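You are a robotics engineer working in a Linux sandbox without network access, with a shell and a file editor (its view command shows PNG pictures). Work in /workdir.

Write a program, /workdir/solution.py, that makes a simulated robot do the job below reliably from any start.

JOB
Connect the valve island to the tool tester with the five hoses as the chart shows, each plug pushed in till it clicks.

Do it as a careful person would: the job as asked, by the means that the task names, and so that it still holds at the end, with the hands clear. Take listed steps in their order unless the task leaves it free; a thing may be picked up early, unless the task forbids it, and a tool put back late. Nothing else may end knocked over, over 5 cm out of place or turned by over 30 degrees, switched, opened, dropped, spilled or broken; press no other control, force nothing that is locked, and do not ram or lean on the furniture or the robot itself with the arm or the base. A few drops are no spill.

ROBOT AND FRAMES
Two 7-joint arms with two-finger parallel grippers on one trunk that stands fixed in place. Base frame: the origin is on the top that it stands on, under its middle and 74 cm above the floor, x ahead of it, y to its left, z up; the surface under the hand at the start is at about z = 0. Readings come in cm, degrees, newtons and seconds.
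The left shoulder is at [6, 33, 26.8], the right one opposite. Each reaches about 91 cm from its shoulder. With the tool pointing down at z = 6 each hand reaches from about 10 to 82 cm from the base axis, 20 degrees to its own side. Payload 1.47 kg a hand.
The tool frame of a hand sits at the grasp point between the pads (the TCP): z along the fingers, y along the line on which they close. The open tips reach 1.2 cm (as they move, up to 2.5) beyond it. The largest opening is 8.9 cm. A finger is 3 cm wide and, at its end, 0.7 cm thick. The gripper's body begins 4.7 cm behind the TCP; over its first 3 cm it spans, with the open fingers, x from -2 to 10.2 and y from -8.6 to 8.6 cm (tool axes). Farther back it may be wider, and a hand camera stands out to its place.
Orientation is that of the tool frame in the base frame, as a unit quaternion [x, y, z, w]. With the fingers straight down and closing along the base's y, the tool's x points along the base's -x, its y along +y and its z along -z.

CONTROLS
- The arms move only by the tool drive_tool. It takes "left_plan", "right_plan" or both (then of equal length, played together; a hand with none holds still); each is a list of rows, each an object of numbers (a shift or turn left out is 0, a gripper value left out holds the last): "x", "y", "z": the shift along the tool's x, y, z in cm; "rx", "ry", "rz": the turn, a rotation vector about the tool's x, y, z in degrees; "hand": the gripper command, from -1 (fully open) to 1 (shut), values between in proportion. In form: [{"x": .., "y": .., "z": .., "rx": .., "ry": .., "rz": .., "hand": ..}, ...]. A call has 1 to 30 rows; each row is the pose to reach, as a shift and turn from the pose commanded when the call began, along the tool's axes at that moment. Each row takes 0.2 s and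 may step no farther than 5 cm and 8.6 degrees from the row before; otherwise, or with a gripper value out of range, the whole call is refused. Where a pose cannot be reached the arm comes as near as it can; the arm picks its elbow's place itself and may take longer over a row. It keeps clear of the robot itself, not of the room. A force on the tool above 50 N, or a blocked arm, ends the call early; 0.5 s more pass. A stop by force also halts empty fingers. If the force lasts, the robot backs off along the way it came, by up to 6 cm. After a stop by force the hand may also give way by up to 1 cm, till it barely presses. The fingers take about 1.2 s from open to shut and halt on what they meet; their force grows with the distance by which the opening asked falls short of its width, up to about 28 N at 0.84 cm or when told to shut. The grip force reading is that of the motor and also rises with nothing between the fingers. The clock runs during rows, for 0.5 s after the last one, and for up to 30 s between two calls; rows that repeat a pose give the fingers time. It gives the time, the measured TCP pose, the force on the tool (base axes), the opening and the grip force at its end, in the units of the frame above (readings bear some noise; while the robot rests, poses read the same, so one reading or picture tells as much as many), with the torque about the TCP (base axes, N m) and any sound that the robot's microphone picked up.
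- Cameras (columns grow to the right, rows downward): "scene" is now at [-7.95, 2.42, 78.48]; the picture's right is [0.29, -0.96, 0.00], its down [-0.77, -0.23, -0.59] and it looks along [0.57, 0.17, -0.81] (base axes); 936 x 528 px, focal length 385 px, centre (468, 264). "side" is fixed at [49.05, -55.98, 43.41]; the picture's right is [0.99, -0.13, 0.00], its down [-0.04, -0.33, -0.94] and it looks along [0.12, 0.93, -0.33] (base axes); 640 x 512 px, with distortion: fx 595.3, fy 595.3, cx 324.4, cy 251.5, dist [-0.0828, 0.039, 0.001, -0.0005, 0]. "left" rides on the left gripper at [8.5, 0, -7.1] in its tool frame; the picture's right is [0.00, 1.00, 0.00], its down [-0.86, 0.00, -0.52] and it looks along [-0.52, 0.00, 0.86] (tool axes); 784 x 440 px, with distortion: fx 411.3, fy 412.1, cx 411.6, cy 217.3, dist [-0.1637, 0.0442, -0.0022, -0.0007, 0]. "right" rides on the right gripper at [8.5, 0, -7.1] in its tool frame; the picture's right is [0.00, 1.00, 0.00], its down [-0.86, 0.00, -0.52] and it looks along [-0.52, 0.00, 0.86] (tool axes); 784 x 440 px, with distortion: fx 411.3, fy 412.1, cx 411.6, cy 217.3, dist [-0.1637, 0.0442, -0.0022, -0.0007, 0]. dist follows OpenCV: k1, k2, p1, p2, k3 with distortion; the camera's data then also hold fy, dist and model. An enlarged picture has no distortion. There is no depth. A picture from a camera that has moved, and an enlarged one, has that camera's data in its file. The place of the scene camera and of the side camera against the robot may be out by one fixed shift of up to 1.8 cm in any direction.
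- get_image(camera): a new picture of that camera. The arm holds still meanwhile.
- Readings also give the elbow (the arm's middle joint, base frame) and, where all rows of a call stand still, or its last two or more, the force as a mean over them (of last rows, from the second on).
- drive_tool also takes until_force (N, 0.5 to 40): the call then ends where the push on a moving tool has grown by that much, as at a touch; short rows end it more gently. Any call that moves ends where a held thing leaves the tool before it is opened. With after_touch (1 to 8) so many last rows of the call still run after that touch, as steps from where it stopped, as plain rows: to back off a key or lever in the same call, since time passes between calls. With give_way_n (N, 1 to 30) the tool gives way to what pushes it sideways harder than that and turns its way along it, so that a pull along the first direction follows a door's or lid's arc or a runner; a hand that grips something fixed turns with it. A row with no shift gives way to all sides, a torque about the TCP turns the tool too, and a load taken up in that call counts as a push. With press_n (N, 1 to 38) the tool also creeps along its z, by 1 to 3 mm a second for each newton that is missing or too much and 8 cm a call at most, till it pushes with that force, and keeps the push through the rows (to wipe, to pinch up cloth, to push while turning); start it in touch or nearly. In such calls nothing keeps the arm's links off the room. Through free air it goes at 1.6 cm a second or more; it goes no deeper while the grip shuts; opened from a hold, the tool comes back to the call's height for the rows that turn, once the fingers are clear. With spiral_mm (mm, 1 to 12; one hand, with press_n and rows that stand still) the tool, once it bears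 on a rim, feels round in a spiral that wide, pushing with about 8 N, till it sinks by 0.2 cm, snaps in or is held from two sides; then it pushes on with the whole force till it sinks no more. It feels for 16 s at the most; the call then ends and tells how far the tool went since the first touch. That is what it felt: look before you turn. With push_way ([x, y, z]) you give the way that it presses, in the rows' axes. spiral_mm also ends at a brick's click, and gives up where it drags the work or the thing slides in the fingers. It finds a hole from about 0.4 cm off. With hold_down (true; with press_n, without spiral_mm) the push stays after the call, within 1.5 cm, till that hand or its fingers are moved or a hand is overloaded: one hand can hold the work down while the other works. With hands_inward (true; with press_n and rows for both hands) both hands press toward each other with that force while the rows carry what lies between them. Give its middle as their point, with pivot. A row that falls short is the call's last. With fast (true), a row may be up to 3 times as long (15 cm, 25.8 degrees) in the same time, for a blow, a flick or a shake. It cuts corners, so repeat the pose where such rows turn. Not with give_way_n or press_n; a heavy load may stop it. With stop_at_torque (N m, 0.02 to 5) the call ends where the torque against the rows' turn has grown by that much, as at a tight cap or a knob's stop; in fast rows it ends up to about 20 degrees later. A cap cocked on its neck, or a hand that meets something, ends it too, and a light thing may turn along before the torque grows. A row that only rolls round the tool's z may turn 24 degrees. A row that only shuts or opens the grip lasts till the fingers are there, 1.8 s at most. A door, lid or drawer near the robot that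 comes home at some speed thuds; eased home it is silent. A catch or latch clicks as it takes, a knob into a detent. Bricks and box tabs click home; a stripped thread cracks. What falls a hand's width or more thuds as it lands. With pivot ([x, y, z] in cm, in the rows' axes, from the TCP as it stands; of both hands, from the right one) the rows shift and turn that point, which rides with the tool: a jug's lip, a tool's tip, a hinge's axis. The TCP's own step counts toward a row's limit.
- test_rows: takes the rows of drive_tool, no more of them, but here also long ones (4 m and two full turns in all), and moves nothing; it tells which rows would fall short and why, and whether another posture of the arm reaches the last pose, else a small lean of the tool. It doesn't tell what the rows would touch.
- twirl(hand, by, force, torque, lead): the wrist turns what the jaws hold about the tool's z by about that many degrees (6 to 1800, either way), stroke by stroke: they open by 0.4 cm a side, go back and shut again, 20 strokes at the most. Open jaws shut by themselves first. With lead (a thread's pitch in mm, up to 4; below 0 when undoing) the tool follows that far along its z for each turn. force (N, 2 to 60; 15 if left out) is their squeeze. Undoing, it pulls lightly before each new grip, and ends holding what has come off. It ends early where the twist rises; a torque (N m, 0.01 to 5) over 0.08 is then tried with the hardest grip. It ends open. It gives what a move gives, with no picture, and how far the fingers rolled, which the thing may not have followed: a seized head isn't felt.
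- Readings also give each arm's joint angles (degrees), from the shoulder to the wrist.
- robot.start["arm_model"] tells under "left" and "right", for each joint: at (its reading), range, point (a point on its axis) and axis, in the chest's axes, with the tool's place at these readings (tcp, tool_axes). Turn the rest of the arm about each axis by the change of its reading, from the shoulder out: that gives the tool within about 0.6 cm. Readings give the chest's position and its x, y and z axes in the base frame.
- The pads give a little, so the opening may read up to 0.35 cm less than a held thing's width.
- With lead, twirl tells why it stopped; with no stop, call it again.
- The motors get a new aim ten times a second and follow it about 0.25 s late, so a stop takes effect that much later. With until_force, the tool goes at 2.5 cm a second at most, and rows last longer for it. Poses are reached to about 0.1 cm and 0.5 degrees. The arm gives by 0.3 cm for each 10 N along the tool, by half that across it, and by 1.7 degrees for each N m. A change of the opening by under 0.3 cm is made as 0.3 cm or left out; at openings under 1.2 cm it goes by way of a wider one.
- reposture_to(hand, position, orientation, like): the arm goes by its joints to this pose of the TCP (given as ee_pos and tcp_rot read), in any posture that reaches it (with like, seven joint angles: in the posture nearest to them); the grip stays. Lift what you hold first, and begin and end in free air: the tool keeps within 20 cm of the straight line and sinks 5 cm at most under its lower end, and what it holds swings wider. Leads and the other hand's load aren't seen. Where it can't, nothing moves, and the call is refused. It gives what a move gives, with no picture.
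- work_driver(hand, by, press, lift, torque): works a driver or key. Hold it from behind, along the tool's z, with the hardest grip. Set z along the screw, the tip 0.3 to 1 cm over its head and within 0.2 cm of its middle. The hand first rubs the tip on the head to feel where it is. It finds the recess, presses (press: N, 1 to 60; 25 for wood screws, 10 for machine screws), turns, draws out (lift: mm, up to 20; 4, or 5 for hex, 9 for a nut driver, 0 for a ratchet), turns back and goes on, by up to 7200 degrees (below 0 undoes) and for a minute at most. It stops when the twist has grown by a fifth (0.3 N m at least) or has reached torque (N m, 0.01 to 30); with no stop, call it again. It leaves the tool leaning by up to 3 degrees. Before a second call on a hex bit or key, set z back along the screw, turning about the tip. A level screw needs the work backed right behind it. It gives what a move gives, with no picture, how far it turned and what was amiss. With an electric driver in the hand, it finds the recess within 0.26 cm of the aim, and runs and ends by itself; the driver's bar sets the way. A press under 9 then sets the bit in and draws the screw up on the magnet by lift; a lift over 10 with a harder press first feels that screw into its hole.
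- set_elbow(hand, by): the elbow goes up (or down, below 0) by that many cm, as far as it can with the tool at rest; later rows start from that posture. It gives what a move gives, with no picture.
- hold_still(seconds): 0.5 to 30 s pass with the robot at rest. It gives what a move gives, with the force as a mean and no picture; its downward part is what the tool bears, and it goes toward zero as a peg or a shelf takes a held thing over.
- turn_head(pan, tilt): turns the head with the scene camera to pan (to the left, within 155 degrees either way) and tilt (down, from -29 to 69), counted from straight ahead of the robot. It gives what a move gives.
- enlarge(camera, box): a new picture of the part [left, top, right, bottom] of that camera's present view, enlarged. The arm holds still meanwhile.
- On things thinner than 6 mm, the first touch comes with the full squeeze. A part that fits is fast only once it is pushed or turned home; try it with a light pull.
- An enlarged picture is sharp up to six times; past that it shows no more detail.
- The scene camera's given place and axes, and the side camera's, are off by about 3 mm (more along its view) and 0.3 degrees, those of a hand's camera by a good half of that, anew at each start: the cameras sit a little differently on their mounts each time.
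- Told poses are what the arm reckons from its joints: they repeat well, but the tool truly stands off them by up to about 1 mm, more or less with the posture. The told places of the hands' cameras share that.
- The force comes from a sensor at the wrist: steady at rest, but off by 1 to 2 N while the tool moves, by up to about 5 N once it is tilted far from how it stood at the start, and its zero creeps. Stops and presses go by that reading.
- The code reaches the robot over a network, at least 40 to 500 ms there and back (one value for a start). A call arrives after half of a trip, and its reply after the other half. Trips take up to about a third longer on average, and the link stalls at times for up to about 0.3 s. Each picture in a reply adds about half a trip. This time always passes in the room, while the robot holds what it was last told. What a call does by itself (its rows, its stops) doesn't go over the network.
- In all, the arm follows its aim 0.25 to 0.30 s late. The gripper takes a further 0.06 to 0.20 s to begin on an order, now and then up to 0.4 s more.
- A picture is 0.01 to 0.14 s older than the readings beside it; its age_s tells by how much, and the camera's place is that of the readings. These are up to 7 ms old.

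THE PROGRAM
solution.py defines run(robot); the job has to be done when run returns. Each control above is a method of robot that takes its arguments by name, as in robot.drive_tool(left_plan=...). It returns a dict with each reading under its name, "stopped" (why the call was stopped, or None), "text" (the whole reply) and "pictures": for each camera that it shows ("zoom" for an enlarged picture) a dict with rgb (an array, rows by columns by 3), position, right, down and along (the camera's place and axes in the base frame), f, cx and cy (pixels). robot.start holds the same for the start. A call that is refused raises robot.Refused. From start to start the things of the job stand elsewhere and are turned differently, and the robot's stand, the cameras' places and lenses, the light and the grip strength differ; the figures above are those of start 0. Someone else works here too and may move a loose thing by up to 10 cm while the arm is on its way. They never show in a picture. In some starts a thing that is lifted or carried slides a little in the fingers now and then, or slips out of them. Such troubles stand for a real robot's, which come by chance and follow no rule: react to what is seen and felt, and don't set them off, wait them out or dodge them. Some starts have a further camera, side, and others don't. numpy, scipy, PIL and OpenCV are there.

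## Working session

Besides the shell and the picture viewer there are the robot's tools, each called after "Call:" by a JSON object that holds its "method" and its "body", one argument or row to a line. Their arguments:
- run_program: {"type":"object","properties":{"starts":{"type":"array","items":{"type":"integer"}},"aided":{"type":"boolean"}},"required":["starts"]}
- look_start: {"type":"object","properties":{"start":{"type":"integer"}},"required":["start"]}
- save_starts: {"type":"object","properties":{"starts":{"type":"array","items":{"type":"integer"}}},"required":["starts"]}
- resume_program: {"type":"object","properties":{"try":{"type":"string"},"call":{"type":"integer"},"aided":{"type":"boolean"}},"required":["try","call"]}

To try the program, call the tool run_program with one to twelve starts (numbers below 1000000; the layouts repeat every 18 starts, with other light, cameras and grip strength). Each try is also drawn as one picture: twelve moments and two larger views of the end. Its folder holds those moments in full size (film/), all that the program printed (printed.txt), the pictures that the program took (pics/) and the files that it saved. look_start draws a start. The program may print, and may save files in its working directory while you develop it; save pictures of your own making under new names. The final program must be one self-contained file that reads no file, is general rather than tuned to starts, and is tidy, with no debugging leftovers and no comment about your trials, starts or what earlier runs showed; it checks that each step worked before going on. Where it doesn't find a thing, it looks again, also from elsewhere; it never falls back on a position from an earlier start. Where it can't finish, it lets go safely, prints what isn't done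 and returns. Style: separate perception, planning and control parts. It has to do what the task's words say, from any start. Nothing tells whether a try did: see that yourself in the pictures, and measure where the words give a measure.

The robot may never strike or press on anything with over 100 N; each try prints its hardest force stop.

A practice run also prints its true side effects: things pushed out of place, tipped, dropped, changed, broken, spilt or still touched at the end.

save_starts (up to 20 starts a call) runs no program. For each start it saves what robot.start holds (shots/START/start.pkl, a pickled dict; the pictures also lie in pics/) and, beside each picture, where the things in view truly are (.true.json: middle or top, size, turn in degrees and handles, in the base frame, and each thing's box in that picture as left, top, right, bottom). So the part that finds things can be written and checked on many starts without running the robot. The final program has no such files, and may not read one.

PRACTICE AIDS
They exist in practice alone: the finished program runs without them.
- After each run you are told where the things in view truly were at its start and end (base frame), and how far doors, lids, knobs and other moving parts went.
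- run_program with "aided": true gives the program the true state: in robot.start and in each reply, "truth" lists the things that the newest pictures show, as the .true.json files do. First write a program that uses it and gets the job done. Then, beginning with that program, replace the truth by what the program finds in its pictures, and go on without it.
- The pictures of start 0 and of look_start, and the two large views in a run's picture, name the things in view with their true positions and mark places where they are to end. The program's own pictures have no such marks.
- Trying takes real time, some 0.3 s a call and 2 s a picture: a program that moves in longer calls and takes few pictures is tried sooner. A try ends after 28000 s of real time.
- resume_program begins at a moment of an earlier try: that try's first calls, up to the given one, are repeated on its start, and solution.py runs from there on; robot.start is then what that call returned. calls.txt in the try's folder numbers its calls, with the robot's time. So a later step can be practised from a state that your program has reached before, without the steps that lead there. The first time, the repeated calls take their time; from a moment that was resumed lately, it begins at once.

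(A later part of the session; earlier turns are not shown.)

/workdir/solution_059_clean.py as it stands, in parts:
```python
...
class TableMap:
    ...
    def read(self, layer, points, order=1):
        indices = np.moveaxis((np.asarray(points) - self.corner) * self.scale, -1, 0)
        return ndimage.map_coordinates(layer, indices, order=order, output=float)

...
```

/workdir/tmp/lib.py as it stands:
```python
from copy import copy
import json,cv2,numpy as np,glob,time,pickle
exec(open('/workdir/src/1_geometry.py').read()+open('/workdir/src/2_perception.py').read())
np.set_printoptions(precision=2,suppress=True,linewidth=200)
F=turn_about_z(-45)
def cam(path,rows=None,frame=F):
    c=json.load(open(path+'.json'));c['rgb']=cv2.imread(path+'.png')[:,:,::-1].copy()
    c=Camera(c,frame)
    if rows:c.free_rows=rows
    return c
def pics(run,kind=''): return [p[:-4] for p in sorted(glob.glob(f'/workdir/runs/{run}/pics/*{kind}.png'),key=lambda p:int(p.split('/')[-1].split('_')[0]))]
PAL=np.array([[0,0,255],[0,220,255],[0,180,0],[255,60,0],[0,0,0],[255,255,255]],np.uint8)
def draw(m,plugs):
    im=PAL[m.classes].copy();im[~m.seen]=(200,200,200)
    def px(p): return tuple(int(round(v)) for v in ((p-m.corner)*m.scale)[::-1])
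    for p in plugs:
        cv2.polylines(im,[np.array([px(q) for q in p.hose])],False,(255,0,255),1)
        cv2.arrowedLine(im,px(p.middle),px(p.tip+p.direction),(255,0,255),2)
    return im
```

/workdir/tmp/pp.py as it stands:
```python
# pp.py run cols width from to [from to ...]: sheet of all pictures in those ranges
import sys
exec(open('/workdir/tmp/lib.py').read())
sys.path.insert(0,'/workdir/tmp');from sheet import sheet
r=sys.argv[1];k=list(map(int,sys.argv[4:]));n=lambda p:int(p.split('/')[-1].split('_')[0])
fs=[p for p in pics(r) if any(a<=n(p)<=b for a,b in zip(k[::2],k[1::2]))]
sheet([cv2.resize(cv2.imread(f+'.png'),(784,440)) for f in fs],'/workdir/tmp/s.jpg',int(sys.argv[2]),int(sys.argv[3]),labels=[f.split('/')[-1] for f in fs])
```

View /workdir/tmp/s.jpg

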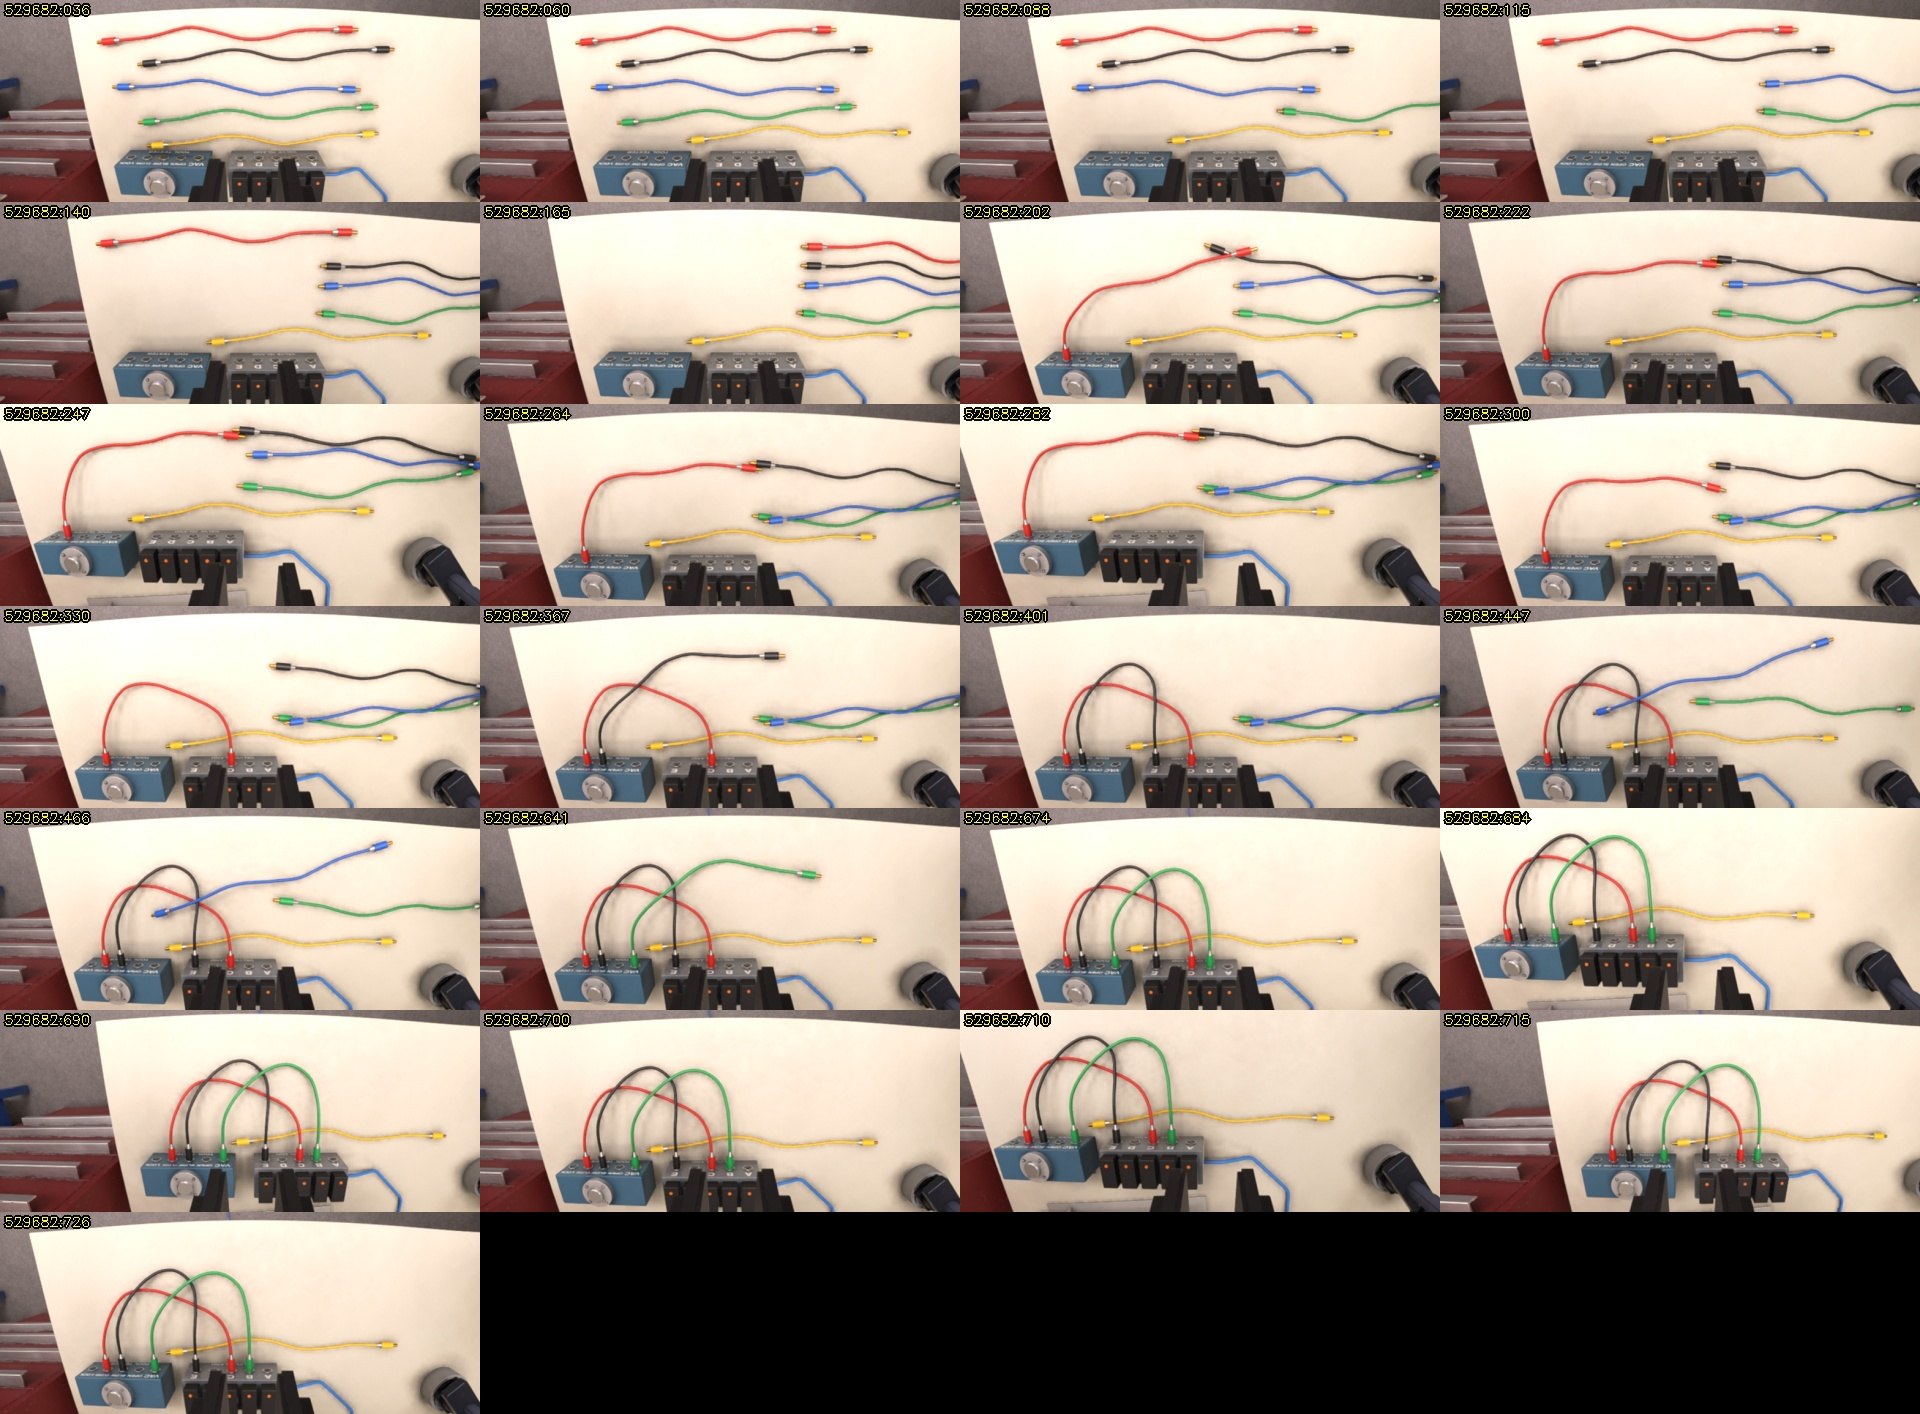

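```bash
cd /workdir; python3 tmp/pp.py 059_start529682 5 380 402 640; ls runs/059_start529682/pics/*.png | sed 's/.*\///' | awk -F_ '$1>400 && $1<645' | tr '\n' ' '; echo; awk '$1>=390 && $1<=600' runs/059_start529682/calls.txt | awk '{printf "%s:%s:%s ", $1,$2,substr($4,1,3)}'; python3 -c "
from PIL import Image;print(Image.open('/workdir/tmp/s.jpg').size)"
```

```text
401_left.png 403_left.png 413_zoom.png 425_left.png 427_left.png 447_left.png 449_left.png 466_left.png 468_left.png 478_zoom.png 492_zoom.png 504_zoom.png 518_zoom.png 530_zoom.png 542_zoom.png 555_zoom.png 568_zoom.png 581_zoom.png 594_zoom.png 605_left.png 607_left.png 609_left.png 620_zoom.png 641_left.png 643_left.png 
390:699.0:rep 391:701.8:dri 392:703.2:dri 393:704.6:dri 394:706.4:dri 395:708.3:dri 396:713.1:rep 397:713.6:get 398:717.7:rep 399:718.2:get 400:720.5:dri 401:722.1:dri 402:724.8:dri 403:726.0:dri 404:727.6:dri 405:729.0:dri 406:730.9:rep 407:732.1:rep 408:733.4:rep 409:736.2:dri 410:737.6:dri 411:739.0:dri 412:740.9:dri 413:742.7:dri 414:746.8:rep 415:747.2:get 416:751.0:rep 417:751.4:get 418:753.1:dri 419:754.7:dri 420:757.5:dri 421:758.7:dri 422:760.5:dri 423:762.1:dri 424:764.0:rep 425:765.9:rep 426:768.6:rep 427:769.1:enl 428:770.9:dri 429:772.2:dri 430:773.8:dri 431:775.2:dri 432:776.6:dri 433:778.0:dri 434:779.4:dri 435:780.8:dri 436:782.2:dri 437:783.5:dri 438:784.7:dri 439:786.1:dri 440:786.6:enl 441:788.0:dri 442:789.2:dri 443:790.9:dri 444:792.2:dri 445:793.7:dri 446:795.1:dri 447:796.5:dri 448:798.0:dri 449:799.4:dri 450:800.6:dri 451:802.0:dri 452:802.5:enl 453:803.9:dri 454:805.1:dri 455:806.8:dri 456:808.2:dri 457:809.6:dri 458:811.0:dri 459:812.2:dri 460:813.6:dri 461:815.0:dri 462:816.5:dri 463:817.7:dri 464:819.1:dri 465:819.6:enl 466:821.0:dri 467:822.4:dri 468:824.0:dri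 469:825.4:dri 470:826.8:dri 471:828.2:dri 472:829.6:dri 473:831.1:dri 474:832.5:dri 475:833.7:dri 476:835.1:dri 477:835.6:enl 478:837.0:dri 479:838.2:dri 480:839.9:dri 481:841.3:dri 482:842.7:dri 483:844.1:dri 484:845.6:dri 485:847.0:dri 486:848.4:dri 487:849.6:dri 488:851.0:dri 489:851.5:enl 490:853.2:dri 491:854.4:dri 492:856.0:dri 493:857.5:dri 494:858.9:dri 495:860.3:dri 496:861.7:dri 497:863.1:dri 498:864.5:dri 499:865.8:dri 500:867.3:dri 501:867.8:enl 502:869.2:dri 503:870.5:dri 504:872.1:dri 505:873.5:dri 506:874.9:dri 507:876.3:dri 508:877.7:dri 509:879.1:dri 510:880.5:dri 511:882.0:dri 512:883.2:dri 513:884.6:dri 514:885.0:enl 515:886.5:dri 516:887.9:dri 517:889.5:dri 518:890.9:dri 519:892.3:dri 520:893.7:dri 521:895.1:dri 522:896.6:dri 523:898.0:dri 524:899.2:dri 525:900.4:dri 526:901.8:dri 527:902.3:enl 528:903.8:dri 529:905.0:dri 530:906.6:dri 531:908.0:dri 532:909.5:dri 533:910.9:dri 534:912.3:dri 535:913.7:dri 536:915.1:dri 537:916.3:dri 538:917.7:dri 539:918.2:enl 540:919.9:dri 541:922.6:rep 542:924.1:dri 543:927.5:dri 544:928.9:dri 545:930.4:dri 546:932.2:dri 547:934.2:dri 548:935.8:dri 549:938.8:rep 550:939.3:get 551:942.1:rep 552:942.6:get 553:946.4:rep 554:946.9:get 555:948.5:dri 556:950.1:dri 557:952.9:dri 558:954.1:dri 559:956.0:dri 560:957.6:dri 561:959.2:rep 562:960.9:rep 563:963.7:rep 564:964.1:enl 565:966.0:dri 566:967.2:dri 567:968.9:dri 568:970.3:dri 569:971.7:dri 570:973.2:dri 571:974.6:dri 572:976.0:dri 573:977.4:dri 574:978.8:dri 575:980.2:dri 576:981.6:dri 577:983.1:dri 578:984.3:dri 579:985.5:dri 580:986.7:dri 581:988.0:dri 582:989.4:dri 583:991.0:dri 584:992.9:rep 585:993.4:get 586:996.1:rep 587:996.5:get 588:999.9:rep 589:1000.3:get 590:1002.5:dri 591:1005.0:dri 592:1007.8:dri 593:1009.8:dri 594:1011.6:dri 595:1013.2:dri 596:1016.4:rep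 597:1016.8:enl 598:1018.7:dri 599:1019.9:dri 600:1021.5:dri (1900, 1065)
```

```bash
cd /workdir; cat src/4_control.py; cat src/9_dev.py
```

```text
# ----------------------------------------------------------------------------------------------
# Control: the arm
# ----------------------------------------------------------------------------------------------

CRAMPED_Y = 25.0            # nearer than this, the robot's own body may be in the arm's way


class Setback(Exception):
    """A step didn't work out; the job goes on from a new look."""


class Arm:
    """One arm with its hand and its camera, commanded in the bench frame."""

    def __init__(self, robot, side, frame):
        self.robot, self.side, self.frame = robot, side, frame
        self.reply = robot.start
        self.model = ArmModel(robot.start["arm_model"][side], np.array(robot.start["chest position"]))
        self.head = np.array(robot.start["pictures"]["scene"]["position"], float)
        self.picture, self.picture_pose = robot.start["pictures"][side], self.in_base(self.pose)
        self.mount_error = np.zeros(3)
        self.heard_pop = False      # the sound of a plug that leaves its port

    def note(self, reply):
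        self.reply = reply
        self.heard_pop |= self.heard("pop")

    def reading(self, name):
        return np.array(self.reply[f"{self.side}_{name}"], float)

    @property
    def pose(self):
        axes = Rotation.from_quat(self.reading("tcp_rot")).as_matrix()
        return Pose(self.reading("ee_pos") @ self.frame, self.frame.T @ axes)

    @property
    def force(self):
        steady = f"{self.side}_mean force" in self.reply
        return self.reading("mean force" if steady else "wrist_force") @ self.frame

    @property
    def width(self):
        return float(self.reading("width"))

    @property
    def holds_something(self):
        return 0.2 < self.width < 1.62

    def heard(self, *sounds):
        """Whether one of these sounds came during the last move."""
        return any(line.startswith("heard") and sound in line
                   for line in self.reply["text"].splitlines() for sound in sounds)

    def in_base(self, pose):
        return Pose(self.frame @ pose.position, self.frame @ pose.axes)

    def posture(self, pose):
        return plan_posture(self.model, self.in_base(pose), self.head)

    def reaches(self, *poses):
        return all(self.posture(pose) is not None for pose in poses)

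    def drive(self, steps, opening=None, **options):
        """One call of rows, each a shift and a turn in the bench frame; tells why it stopped."""
        axes = self.pose.axes
        rows = [dict(zip(("x", "y", "z", "rx", "ry", "rz"), map(float, np.r_[shift @ axes, turn @ axes])))
                for shift, turn in steps]
        if opening is not None:
            rows[0]["hand"] = float(np.clip(1 - 2 * opening / FULL_OPENING, -1, 1))
        self.note(self.robot.drive_tool(**{f"{self.side}_plan": rows}, **options))
        return self.reply["stopped"]

    def nudge(self, shift, step=1.0, **options):
        """Shift the tool from its commanded pose, which also holds under a load."""
        count = max(1, int(np.ceil(np.linalg.norm(shift) / step)))
        return self.drive([(np.asarray(shift, float) * (i + 1) / count, np.zeros(3)) for i in range(count)], **options)

    def grip(self, opening):
        self.nudge(np.zeros(3), opening=opening)

    def follow(self, *poses, step=3.0, **options):
        """Take the unloaded tool through some poses in straight lines."""
        path = waypoints(self.pose, poses, step, 7.5)
        for first in range(0, len(path), 30):
            start = self.pose
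            stopped = self.drive([(pose.position - start.position,
                                   Rotation.from_matrix(pose.axes @ start.axes.T).as_rotvec(degrees=True))
                                  for pose in path[first:first + 30]], **options)
            if stopped:
                raise Setback(f"a move was stopped: {stopped}")
        if np.linalg.norm(self.pose.position - path[-1].position) > 1.0:
            raise Setback("a move fell short")

    def reposture(self, pose, joints):
        """Go by the joints to a pose of the base frame."""
        self.note(self.robot.reposture_to(hand=self.side, position=pose.position.tolist(), like=joints.tolist(),
                                          orientation=Rotation.from_matrix(pose.axes).as_quat().tolist()))

    def travel(self, pose):
        """Go through free air to a pose, with the elbow away from the chart if the joints can take it there."""
        joints = self.posture(pose)
        if joints is None:
            raise Setback("a pose is out of reach")
        sweep = np.linspace(self.reading("joint angles"), joints, 9)
        heights = [self.model.chain(angles)[2].position[2] for angles in sweep]
        if min(heights) < min(heights[0], heights[-1], 10.0) - 2.0:
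            return self.follow(pose)
        try:
            self.reposture(self.in_base(pose), joints)
        except self.robot.Refused:
            self.follow(pose)
        if self.reply["stopped"]:
            raise Setback(f"a move was stopped: {self.reply['stopped']}")

    def glide(self, *poses):
        """Go low over the table in short planned moves; near the robot the arm's own choice of posture jams it."""
        for pose in waypoints(self.pose, poses, 7.0, 25.0):
            self.travel(pose)

    def rise(self, height, opening=None):
        """Lift the tool to that height, if it is lower: straight up, or away from the robot if that is in the way."""
        pose = self.pose
        if pose.position[2] < height - 0.5 or opening is not None:
            goal = pose.shifted(UP * max(height - pose.position[2], 0))
            try:
                self.follow(goal, opening=opening)
            except Setback:
                self.follow(goal.shifted([2.0, max(CRAMPED_Y - pose.position[1], 0), 0.0]))

    def look(self, past_fingers=False):
        """A picture from the hand camera; its free view ends where the fingers begin, unless told."""
        self.picture = self.robot.get_image(camera=self.side)["pictures"][self.side]
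        self.picture_pose = self.in_base(self.pose)
        camera = Camera(self.picture, self.frame, self.pose.axes @ self.mount_error)
        if not past_fingers:
            finger_end = FINGER_END - 1.3 * (self.width / FULL_OPENING) ** 3
            camera.free_rows = camera.project(self.pose.apply([FINGER_HALF_WIDTH + 0.2, 0, finger_end + 0.1]))[1]
        return camera

    def zoom(self, points):
        """An enlarged picture of some points."""
        in_tool = (np.asarray(points) - self.pose.position) @ self.pose.axes
        camera = Camera(self.picture, np.eye(3))
        pixels, size = camera.project(self.picture_pose.apply(in_tool)), np.array(camera.rgb.shape[1::-1])
        half = np.clip((np.ptp(pixels, axis=0) / size).max(), 1 / 6, 0.95) * size / 2
        middle = np.clip((pixels.min(axis=0) + pixels.max(axis=0)) / 2, half, size - half)
        box = [int(value) for value in np.r_[middle - half, middle + half]]
        picture = self.robot.enlarge(camera=self.side, box=box)["pictures"]["zoom"]
        return Camera(picture, self.frame, self.pose.axes @ self.mount_error)


# ----------------------------------------------------------------------------------------------
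# Control: taking, laying down and pushing in
# ----------------------------------------------------------------------------------------------

ARM_GIVE = 0.03             # cm for each newton along the fingers
PUSH_LIMIT = 33.0
HOVER = 10.0
HELD_WIDTHS = {BODY_WIDTH: (1.2, 1.62), NIPPLE_WIDTH: (0.45, 0.9), HOSE_WIDTH: (0.35, 0.635)}


def touch_down(arm, pose):
    """Bring the fingers down on the table at a pose, and ease off; tells the TCP's height at the touch."""
    arm.follow(pose.backed(1.6), step=2.5)
    free = arm.force[2]
    arm.nudge(2.1 * pose.axes[:, 2], step=0.25, until_force=4.0)
    height = arm.pose.position[2]
    arm.nudge(UP * (0.12 + ARM_GIVE * max(arm.force[2] - free, 0)))
    if height > pose.position[2] + 0.25:
        raise Setback("the fingers came down on something")
    return height


def close_on(arm, grasp):
    """Slide the fingers in and shut them; a rolled hand follows its lower finger down."""
    if grasp.lead_in:
        arm.nudge(np.r_[-grasp.lead_in * grasp.direction, 0.15], step=0.4)
    sink = abs(np.sin(np.radians(grasp.roll))) * ((grasp.opening - grasp.width) / 2 + 0.2)
    arm.nudge(-sink * UP, opening=0.0)
    check_hold(arm, grasp)


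def check_hold(arm, grasp):
    least, most = HELD_WIDTHS[grasp.width]
    if not least < arm.width < most:
        raise Setback(f"the fingers read {arm.width:.2f} cm")


def lay_down(arm, height, opening):
    """Lower the tool toward that height, or till it touches, and let go; a springy hose needs a wide opening."""
    if arm.pose.position[2] > height:
        arm.nudge(UP * (height - arm.pose.position[2]), until_force=5.0)
    arm.grip(opening)
    arm.nudge(1.2 * UP)
    arm.grip(4.2)


def push_home(arm, tip, hole, entered=False):
    """Push the held plug at a hole, yielding sideways. Tells whether it clicked, and how far it sank."""
    free, clicked, touch = arm.force, False, None
    step = np.array([-0.6, 0.0, 0.0])
    for _ in range(26):
        arm.nudge(step, step=0.25)
        load = arm.force - free
        depth = hole[0] - arm.pose.apply(tip)[0]
        if touch is None and load[0] > 2.5:
            touch = depth
        sunk = 0.0 if touch is None else depth - touch
        clicked = arm.heard("snap", "click")
        on_face = not entered and load[0] > 12.0 and sunk < 0.25 and depth < 0.8
        if clicked or on_face or load[0] > PUSH_LIMIT or depth > 2.6 or arm.reply["stopped"]:
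            break
        advance = 0.15 if np.linalg.norm(load[1:]) > 4.0 else 0.3
        step = np.array([-advance, 0.015 * load[1], 0.015 * load[2] - (0.15 * advance if load[0] > 2.5 else 0)])
    unload(arm, free)
    return clicked and holds_fast(arm, free), sunk


def unload(arm, free):
    """Give way till the tool bears no more than it did in free air."""
    for _ in range(4):
        load = arm.force - free
        if np.linalg.norm(load) < 2.5:
            break
        arm.nudge(load * (0.052, 0.02, 0.02) + UP * 0.008 * load[0], step=0.5)


def holds_fast(arm, free):
    """Try a seated plug with a light pull."""
    seat = arm.pose.position[0]
    pull = np.array([0.33 + 0.065 * np.clip(arm.force[0] - free[0], -2.0, 4.0), 0.0, 0.0])
    arm.nudge(pull)
    fast = free[0] - arm.force[0] > 2.0 and arm.pose.position[0] - seat < 0.25
    arm.nudge([-0.3, 0, 0])
    return fast




# ---- development harness ----
import time as _t, pickle as _pk
np.set_printoptions(precision=2, suppress=True, linewidth=220)
_log = open('log.txt', 'w')
def LOG(*a):
    print(*a, file=_log, flush=True)
class _Spy:
    def __init__(s, r):
        s._r = r; s.start = r.start; s.Refused = r.Refused; s.n = 0; s.job = None
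    def __getattr__(s, name):
        f = getattr(s._r, name)
        def g(**kw):
            import sys
            who = []; fr = sys._getframe(1)
            while fr and len(who) < 4: who.append(fr.f_code.co_name); fr = fr.f_back
            who = '<'.join(w for w in who if w not in ('drive', 'reposture'))
            try: r = f(**kw)
            except s.Refused as e:
                s.n += 1; LOG(s.n, 'REFUSED', name, who, e); raise
            s.n += 1
            for t in r.get('truth') or []:
                if 'chart' in str(t.get('name', t)): LOG('   CHART', {k: v for k, v in t.items() if k not in ('name', 'box', 'corners')})
            if 'left_ee_pos' in r and name not in ('get_image', 'enlarge'):
                F = turn_about_z(-45); R = F.T @ Rotation.from_quat(r['left_tcp_rot']).as_matrix()
                std = ('time', 'chest', 'head ', 'left_', 'right_', 'left joints', 'right joints')
                LOG(s.n, r['time'], who, 'p', np.array(r['left_ee_pos']) @ F, 'h%.0f' % heading_of(R[:, 0]), 'F', np.array(r.get('left_mean force', r['left_wrist_force'])) @ F,
                    'w', r['left_width'], 'q', [int(v) for v in r['left_joint angles']] if name == 'reposture_to' or 'follow' in who else '', *[l for l in r['text'].split('\n') if not l.startswith(std)])
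            else: LOG(s.n, name, who)
            return r
        return g
def _wrap(owner, name, show):
    get = (lambda: owner[name]) if isinstance(owner, dict) else (lambda: getattr(owner, name))
    f = get()
    def g(*a, **k):
        r = f(*a, **k); show(r, *a); return r
    if isinstance(owner, dict): owner[name] = g
    else: setattr(owner, name, g)
_PAL = np.array([[0,0,255],[0,220,255],[0,180,0],[255,60,0],[0,0,0],[255,255,255]], np.uint8)
def _show_plugs(r, m, colour, *a):
    LOG('   plugs', COLOURS[colour], [(p.middle.round(2).tolist(), round(heading_of(p.direction)), len(p.hose), round(p.covered, 1)) for p in r])
_wrap(TableMap, 'plugs', _show_plugs)
_wrap(globals(), 'find_port_row', lambda r, *a: LOG('   row', None if r is None else r[[0, 4]].ravel()))
_wrap(globals(), 'refine_port_row', lambda r, *a: LOG('   fine', None if r is None else r[[0, 4]].ravel()))
_wrap(globals(), 'read_chart', lambda r, *a: LOG('   chart', list(r)))
_wrap(globals(), 'match_chart', lambda r, l, ports: LOG('   wiring', r and {COLOURS[c]: [ports.index(p) for p in v] for c, v in r.items()}))
_wrap(globals(), 'held_tip', lambda r, *a: LOG('   held tip', r))
def _pre(owner, name, show):
    f = owner[name] if isinstance(owner, dict) else getattr(owner, name)
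    def g(*a, **k):
        show(*a); return f(*a, **k)
    if isinstance(owner, dict): owner[name] = g
    else: setattr(owner, name, g)
_pre(Job, 'take', lambda j, g: LOG('## take', COLOURS[g.plug.colour], g.spot, 'r%.1f h%.0f' % (g.reach, g.heading), 'roll%.0f' % g.roll if g.roll else '', 'HOIST' if g.hoisted else ''))
_wrap(Job, 'look_again', lambda g, j, g0: LOG('   again', g.spot - g0.spot, 'dh %.1f' % (g.heading - g0.heading)))
_pre(Job, 'connect', lambda j, t, g, p, *a: LOG('   port', j.bench.ports.index(p), p.place))
_wrap(Job, 'connect', lambda r, j, *a: LOG('   aim', j.aim_errors[a[2]]))
_pre(Job, 'see_slide', lambda j, t: LOG('   tip', t))
_wrap(globals(), 'push_home', lambda r, a, t, h: LOG('   pushed', bool(r[0]), '%.2f' % r[1], a.pose.apply(t) - h))
_wrap(globals(), 'plan_lanes', lambda r, *a: LOG('   lanes', {COLOURS[c]: round(float(v), 1) for c, v in r.items()}))
_init = Setback.__init__
def _sb(self, *a): _init(self, *a); LOG('   SETBACK', *a)
Setback.__init__ = _sb
_run = run
def run(robot):
    try: _run(_Spy(robot))
    except Exception:
        import traceback; LOG(traceback.format_exc()); print('CRASH', traceback.format_exc()[-150:])
_wrap(globals(), 'table_edges', lambda r, *a: LOG('   edges', r))
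_pre(Job, 'shift', lambda j, g: LOG('## shift', np.array(g.shift), g.turn))
_wrap(Job, 'inspect', lambda r, *a: LOG('## gaps', [round(float(v), 2) for v in r.values()]))
_pre(Job, 'reseat', lambda j, p, g: LOG('## reseat', j.bench.ports.index(p), g))
_wrap(globals(), 'mount_error', lambda r, *a: LOG('## mount', r))
```

View /workdir/tmp/s.jpg

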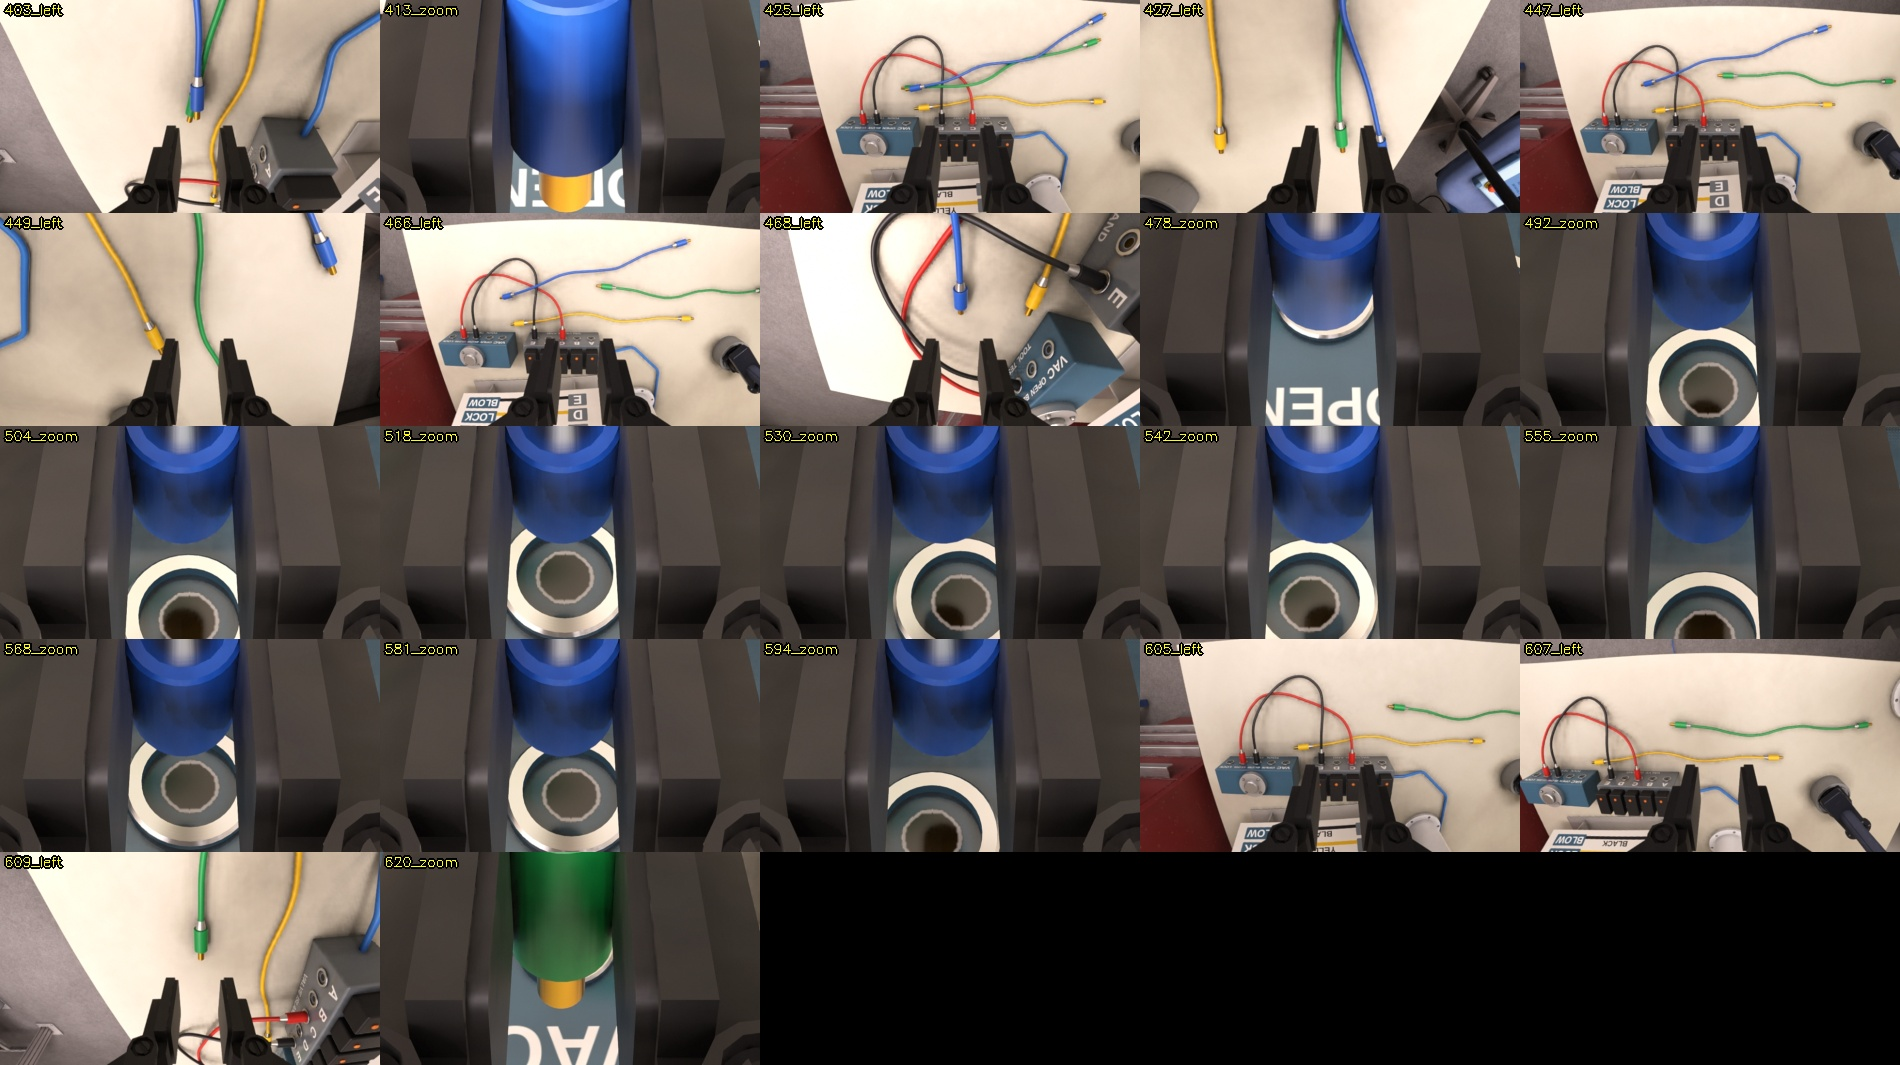

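```bash
cd /workdir; awk '/^class Plug|^@dataclass/{p=1} p' src/2_perception.py | sed -n '/class Plug/,$p' | head -330
```

```text
class Plug:
    colour: int
    middle: np.ndarray          # of its body
    direction: np.ndarray       # toward its tip
    hose: np.ndarray = field(default=None, repr=False)      # points along its hose
    covered: float = 0.0        # how much of that hose lies under other hoses

    @property
    def tip(self):
        return self.middle + self.direction * (BODY_LENGTH / 2 + NIPPLE_LENGTH)

    @property
    def is_far_end(self):
        """Whether it points along the bench, away from the robot."""
        return self.direction[1] > -0.2


def patch_points(along, across):
    """Points of a rectangle in a plug's or a finger's own axes."""
    return np.array([(a, b) for a in np.linspace(*along) for b in across])


def placed(points, middle, direction):
    """Such points on the table, for one or for many places and directions."""
    middle, direction = np.asarray(middle)[..., None, :], np.asarray(direction)[..., None, :]
    return middle + points[:, :1] * direction + points[:, 1:] * (direction[..., ::-1] * (-1, 1))


class TableMap:
    """The table as seen from straight above, with each spot's colour."""

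    TRACE_STEP = 0.4
    BODY = patch_points((-1.3, 1.3, 9), (-0.58, -0.3, 0.3, 0.58))
    NIPPLE = patch_points((1.95, 2.5, 3), (-0.15, 0.15))
    TAIL = patch_points((-4.4, -2.9, 4), (-0.12, 0.12))
    AHEAD = patch_points((3.3, 4.5, 4), (-0.12, 0.12))
    FERRULE = patch_points((-2.05, -1.85, 2), (-0.1, 0.1))
    AROUND = np.vstack([patch_points((-1.1, 1.1, 4), (-0.92, 0.92)),
                        patch_points((1.7, 2.0, 2), (-0.58, 0.58)),
                        patch_points((-2.0, -1.7, 2), (-0.62, 0.62))])

    def __init__(self, camera, bench, corner, size, scale):
        self.corner, self.scale, self.eye = np.asarray(corner, float), scale, camera.position
        xs, ys = (np.arange(int(length * scale)) / scale for length in size)
        points = grid([*self.corner, BODY_WIDTH / 2], [1, 0, 0], xs, [0, 1, 0], ys)
        colours, seen = camera.sample(points)
        self.seen = seen & bench.shows(points, camera.position)
        self.on_table = bench.inside_table(points) > 0.3
        white = white_of(colours[self.seen] if self.seen.any() else colours)
        classes = np.where(self.seen, classify(*balanced(colours, white, self.seen, 3.5 * scale)), PLAIN)
        # Thin dark lines are shadows, and thin pale lines in black are highlights.
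        black = closed(opened(classes == BLACK, 0.3 * scale), 0.7 * scale)
        self.classes = np.where(np.isin(classes, (BLACK, PLAIN)), np.where(black, BLACK, PLAIN), classes)
        self.bulky = opened(self.classes != PLAIN, 1.05 * scale)
        self.layers = [ndimage.gaussian_filter((self.classes == colour).astype(np.float32), 0.09 * scale)
                       for colour in range(len(COLOURS))]
        self.things = sum(self.layers)

    def read(self, layer, points, order=1):
        indices = np.moveaxis((np.asarray(points) - self.corner) * self.scale, -1, 0)
        return ndimage.map_coordinates(layer, indices, order=order, output=float)

    def sees(self, points):
        return self.read(self.seen, points, order=0) > 0

    def others(self, colour, points):
        """How far each point is taken up by something of another colour."""
        return self.read(self.things, points) - self.read(self.layers[colour], points)

    def plug_score(self, colour, middles, directions):
        def share(layer, points):
            return self.read(layer, placed(points, middles, directions)).mean(axis=-1)

        own = self.layers[colour]
        body = 0.7 * share(own, self.BODY) + 0.3 * share(self.things, self.BODY)
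        return (body - 0.7 * share(own, self.AROUND) + 0.25 * share(self.layers[BRASS], self.NIPPLE)
                + 0.15 * share(own, self.TAIL) - 0.15 * share(own, self.FERRULE) - 0.3 * share(own, self.AHEAD))

    def fit_plug(self, colour, middle):
        """The best fit of a plug near a place: its score and the plug."""
        heading, score = 0.0, 0.0
        for reach, turn, turns in ((0.6, 180.0, 31), (0.24, 12.0, 9), (0.08, 4.0, 9)):
            steps = np.linspace(-reach, reach, 7)
            dx, dy, dh = (part.ravel() for part in np.meshgrid(steps, steps, np.linspace(-turn, turn, turns)))
            middles = middle + np.column_stack([dx, dy])
            scores = self.plug_score(colour, middles, direction_of(heading + dh).T)
            best = scores.argmax()
            middle, heading, score = middles[best], heading + dh[best], scores[best]
        return score, Plug(colour, middle, direction_of(heading))

    def seated_plug(self, colour, port):
        """The plug in a port, at the place on the map where it shows."""
        middle = port.place + (BODY_LENGTH / 2, 0, 0)
        sight = (middle - self.eye) / (middle - self.eye)[2]
        return Plug(colour, (middle + sight * (BODY_WIDTH / 2 - middle[2]))[:2], np.array([-1.0, 0.0]))

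    def plugs(self, colour, seated=()):
        """The loose plugs of one colour that lie in view, each with its hose traced."""
        bulk = ndimage.gaussian_filter(self.layers[colour], 0.5 * self.scale)
        peaks = (bulk == ndimage.maximum_filter(bulk, int(1.5 * self.scale))) & (bulk > 0.52) & self.on_table
        peaks = sorted(np.argwhere(peaks), key=lambda peak: -bulk[tuple(peak)])[:8]
        fits = [self.fit_plug(colour, self.corner + peak / self.scale) for peak in peaks]
        found = []
        for score, plug in sorted(fits, key=lambda fit: -fit[0]):
            taken = [point for other in found for point in (other.middle, *other.hose[:-15])]
            apart = (all(np.linalg.norm(plug.middle - point) > 1.3 for point in taken)
                     and all(np.linalg.norm(plug.middle - other.middle) > 3.5 for other in seated))
            if score > 0.75 and apart and len(found) + len(seated) < 2:
                self.trace(plug)
                found.append(plug)
        return found

    def trace(self, plug):
        """Follow a plug's hose as far as it is in view, also under other hoses."""
        own = self.layers[plug.colour]
        point, heading = plug.middle - 2.4 * plug.direction, heading_of(-plug.direction)
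        turns, ahead = np.arange(-16.0, 16.1, 2.0), np.array([0.4, 0.9, 1.4, 2.0])
        path, last_seen = [point], 0
        while len(path) * self.TRACE_STEP < HOSE_LENGTH - 5 and (len(path) - last_seen) * self.TRACE_STEP < 8:
            directions = direction_of(heading + turns).T
            points = placed(np.array([(a, b) for a in ahead for b in (-0.2, 0, 0.2)]), point, directions)
            scores = (self.read(own, points) + 0.2 * self.read(self.things, points)).mean(axis=-1)
            best = np.argmax(scores - 0.004 * np.abs(turns))
            point, heading = point + self.TRACE_STEP * directions[best], heading + turns[best]
            path.append(point)
            if self.read(own, [point])[0] > 0.5:
                last_seen = len(path)
        plug.hose = np.array(path[:max(last_seen, 1)])
        plug.covered = self.TRACE_STEP * float((self.others(plug.colour, plug.hose) > 0.5).sum())

    def hose_at(self, colour, spot):
        """The middle and the direction of a hose near a spot, or None."""
        points = self.corner + np.argwhere(self.classes == colour) / self.scale
        for _ in range(2):
            near = points[np.linalg.norm(points - spot, axis=1) < 1.9]
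            if not 1.0 < len(near) / self.scale ** 2 < 3.4:
                return None
            spot = near.mean(axis=0)
        direction = np.linalg.eigh(np.cov(near.T))[1][:, 1]
        slant = (spot - self.eye[:2]) / self.eye[2]
        return spot + slant * (BODY_WIDTH - HOSE_WIDTH) / 2, direction


def table_edge(camera, origin, outward, along):
    """How far outward from an origin the table ends: where the colour of a strip changes for good."""
    distances = np.arange(0.0, 40.0, 0.2)
    colours, seen = camera.sample(grid(origin, outward, distances, along, np.arange(0.0, 20.0, 0.5)))
    count = np.argmin(np.r_[seen.all(axis=1), False])
    if count < 20:
        return np.inf
    profile = ndimage.median_filter(np.log(np.median(colours[:count], axis=1) + 10), (3, 1), mode="nearest")
    profile = ndimage.grey_closing(np.pad(profile, ((0, 25), (0, 0)), "edge"), (25, 1))
    change = np.linalg.norm(profile[6:] - profile[:-6], axis=1)
    sharp = np.flatnonzero(change > max(0.15, 0.4 * change.max()))
    return distances[sharp[0] + 5] if len(sharp) else np.inf


def table_edges(camera, bench):
    """The x of the table's front edge and the y of its end beyond the boxes."""
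    x, y = bench.face + 4, bench.last - 6
    return (x + table_edge(camera, [x, bench.first - 15, 0], [1, 0, 0], [0, 1, 0]),
            y + table_edge(camera, [x, y, 0], [0, 1, 0], [1, 0, 0]))


def slid_tip(tip, slide):
    """The likeliest place of a held plug's tip that the camera has seen slide along the tool's x."""
    sight = tip - CAMERA_PLACE
    return tip + slide * np.array([0.4, 0.0, -0.6 * sight[2] / sight[0]])


def held_tip(camera, hand, depth):
    """Where along the tool's x the held plug's nipple ends, if its axis lies at that depth."""
    along = np.arange(-5.5, -1.0, 0.02)
    points = hand.apply(grid([0, 0, depth], [1, 0, 0], along, [0, 1, 0], np.arange(-0.6, 0.61, 0.04)))
    colours = cv2.GaussianBlur(camera.sample(points)[0], (0, 0), 1.2)
    red, green, blue = np.moveaxis(colours + 4.0, -1, 0)
    brass = (blue < 0.58 * green) & (green < 1.05 * red) & (green > 0.5 * red)
    filled = np.maximum.accumulate(brass, axis=1) & np.maximum.accumulate(brass[:, ::-1], axis=1)[:, ::-1]
    stretches, _ = ndimage.label(ndimage.median_filter(filled.sum(axis=1) * 0.04, 7) > 0.35)
    starts = [rows.start for rows, in ndimage.find_objects(stretches) if rows.stop - rows.start > 10]
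    return along[starts[-1]] if starts and starts[-1] > 0 else None
```

```bash
cd /workdir; python3 - <<'E'
import glob,re,collections
c=collections.Counter();rows=[]
for f in sorted(glob.glob('runs/0[3-5]*/log.txt')):
    n=int(f[5:8])
    if n<33: continue
    L=open(f).read().split('\n')
    seq=None
    for l in L:
        if l.startswith('   port'): 
            seq=[]
        if seq is not None:
            if l.startswith('   held tip'): seq.append('N' if 'None' in l else 't')
            if l.startswith('   pushed'): seq.append('+' if 'True' in l else ('~' if float(l.split()[2])>0.3 else '-'))
            if l.startswith('   aim') or 'SETBACK' in l:
                k=''.join(seq)+('' if 'aim' in l else ' !'+re.sub(r'[\d.]+','#',l[11:45]))
                c[k]+=1
                if 'N' in k or "didn't go" in k: rows.append((f[5:22],k))
                seq=None
for k,v in c.most_common(): print(v,k)
print(rows)
E
```

```text
626 t+
6 t~+
3  !the green hose doesn't lie as it d
2 t !a plug didn't go in
2 N~
2  !the fingers read # cm
2 t-t-t+
1  !the yellow hose doesn't lie as it 
1 N-N-N-N-N-N-N~
1 N-N-t !a plug didn't go in
1 t-t+
1 t-t~+
1 t-t-t-t-t~+
1 t-t-t-t-t-t-t+
1 t-t-t-t-t+
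[('033_start132/log.', "t !a plug didn't go in"), ('034_start132/log.', 'N~'), ('035_start103/log.', 'N-N-N-N-N-N-N~'), ('035_start121/log.', "N-N-t !a plug didn't go in"), ('035_start121/log.', 'N~'), ('052_start874019/l', "t !a plug didn't go in")]
```

```bash
cd /workdir; for r in 033_start132 034_start132 035_start103 035_start121 052_start874019; do echo == $r; grep -n -E "^## (take|shift|reseat)|SETBACK|held tip None|^   port" runs/$r/log.txt | sed 's/ \+/ /g' | awk '{printf "%s | ", $0} END{print ""}' | python3 -c "
import sys,re
s=sys.stdin.read().split(' | ')
idx=[i for i,x in enumerate(s) if 'None' in x or 'go in' in x]
a=max(idx[0]-7,0);b=idx[-1]+7
print(' | '.join(re.sub(r'^\d+:','',x).strip() for x in s[a:b] if 'None' not in x or True)[:900])"; done
```

```text
== 033_start132
## take green [15.89 26.96] r20.2 h80 | port 8 [ 6.96 76.98 4.28] | ## take red [30.23 38.37] r3.5 h-90 | port 2 [ 6.78 50.43 4.21] | ## take red [29.82 44.62] r3.5 h94 | port 5 [ 6.91 66.23 4.28] | ## take green [14.87 40.52] r3.5 h-101 | SETBACK a plug didn't go in | ## take green [ 8.14 27.45] r38.6 h59 | ## take green [11.11 24.22] r11.5 h84 HOIST | ## take green [10.94 24.98] r12.2 h92 HOIST | ## take green [ 9.93 24.89] r12.2 h98 HOIST | port 5 [ 6.91 66.23 4.28] | ## take green [26.4 54.6] r3.5 h-135
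== 034_start132
## take yellow [15.64 20.14] r25.9 h113 | port 5 [ 6.91 66.23 4.28] | ## take green [15.92 61.31] r3.5 h-99 | held tip None | ## take green [17.78 43.4 ] r15.5 h85 | ## take green [10.96 26.43] r17.9 h93 | ## take green [10.99 26.54] r20.2 h83 | ## take green [12.65 26.33] r22.7 h93 | port 5 [ 6.91 66.23 4.28] | ## take green [16.75 48.17] r3.5 h-109
== 035_start103
## shift [3. 1.] 0.0 | ## take yellow [18.08 42.5 ] r-0.3 h-98 | ## take blue [15.63 40.97] r11.4 h116 | ## shift [7. 9.] 0.0 | ## take blue [13.61 31.49] r9.9 h111 | port 6 [ 6.82 69.94 4.22] | ## take blue [19.42 47.05] r3.5 h-80 | held tip None | held tip None | held tip None | held tip None | held tip None | held tip None | held tip None | ## take blue [28.97 45.36] r12.2 h98 HOIST | ## shift [ 6. -0.] 0.0 | ## take blue [18.88 42.11] r-0.3 h-94 | port 6 [ 6.82 69.94 4.22] | ## take blue [24.64 38.25] r3.5 h-95 | port 0 [ 6.83 43.32 4.22]
== 035_start121
## shift [ 3. -0.] 0.0 | ## take yellow [17.7 42.6] r-0.3 h-98 | ## take blue [15.51 40.36] r11.4 h114 | ## shift [7. 9.] 0.0 | ## take blue [13.41 31.55] r9.9 h110 | port 6 [ 6.77 69.94 4.27] | ## take blue [19.17 47.12] r3.5 h-80 | held tip None | held tip None | SETBACK a plug didn't go in | port 6 [ 6.77 69.94 4.27] | ## take blue [14.99 64.1 ] r3.5 h-78 | held tip None | ## take blue [31.54 47.7 ] r12.2 h110 HOIST | ## shift [0. 8.] 0.0 | ## take blue [17.99 42.03] r-0.3 h-93 | port 6 [ 6.77 69.94 4.27] | ## take blue [18.12 46.37] r3.5 h-91 | port 0 [ 6.76 43.36 4.27]
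== 052_start874019
## take red [29.93 38.88] r3.5 h-90 | port 2 [ 6.97 50.45 4.4 ] | ## take red [29.62 44.41] r3.5 h94 | ## shift [ 4. -0.] 0.0 | ## take black [22.64 42.46] r-0.3 h-92 | port 7 [ 6.8 73.47 4.31] | ## take black [26.25 38.74] r3.5 h-92 | SETBACK a plug didn't go in | port 7 [ 6.8 73.47 4.31] | ## take black [18.33 68.59] r3.5 h-82 | port 4 [ 6.98 57.57 4.4 ] | ## take black [31.04 40.99] r3.5 h98 | port 6 [ 6.8 69.88 4.31] | ## take blue [20.8 38.74] r3.5 h-87
```

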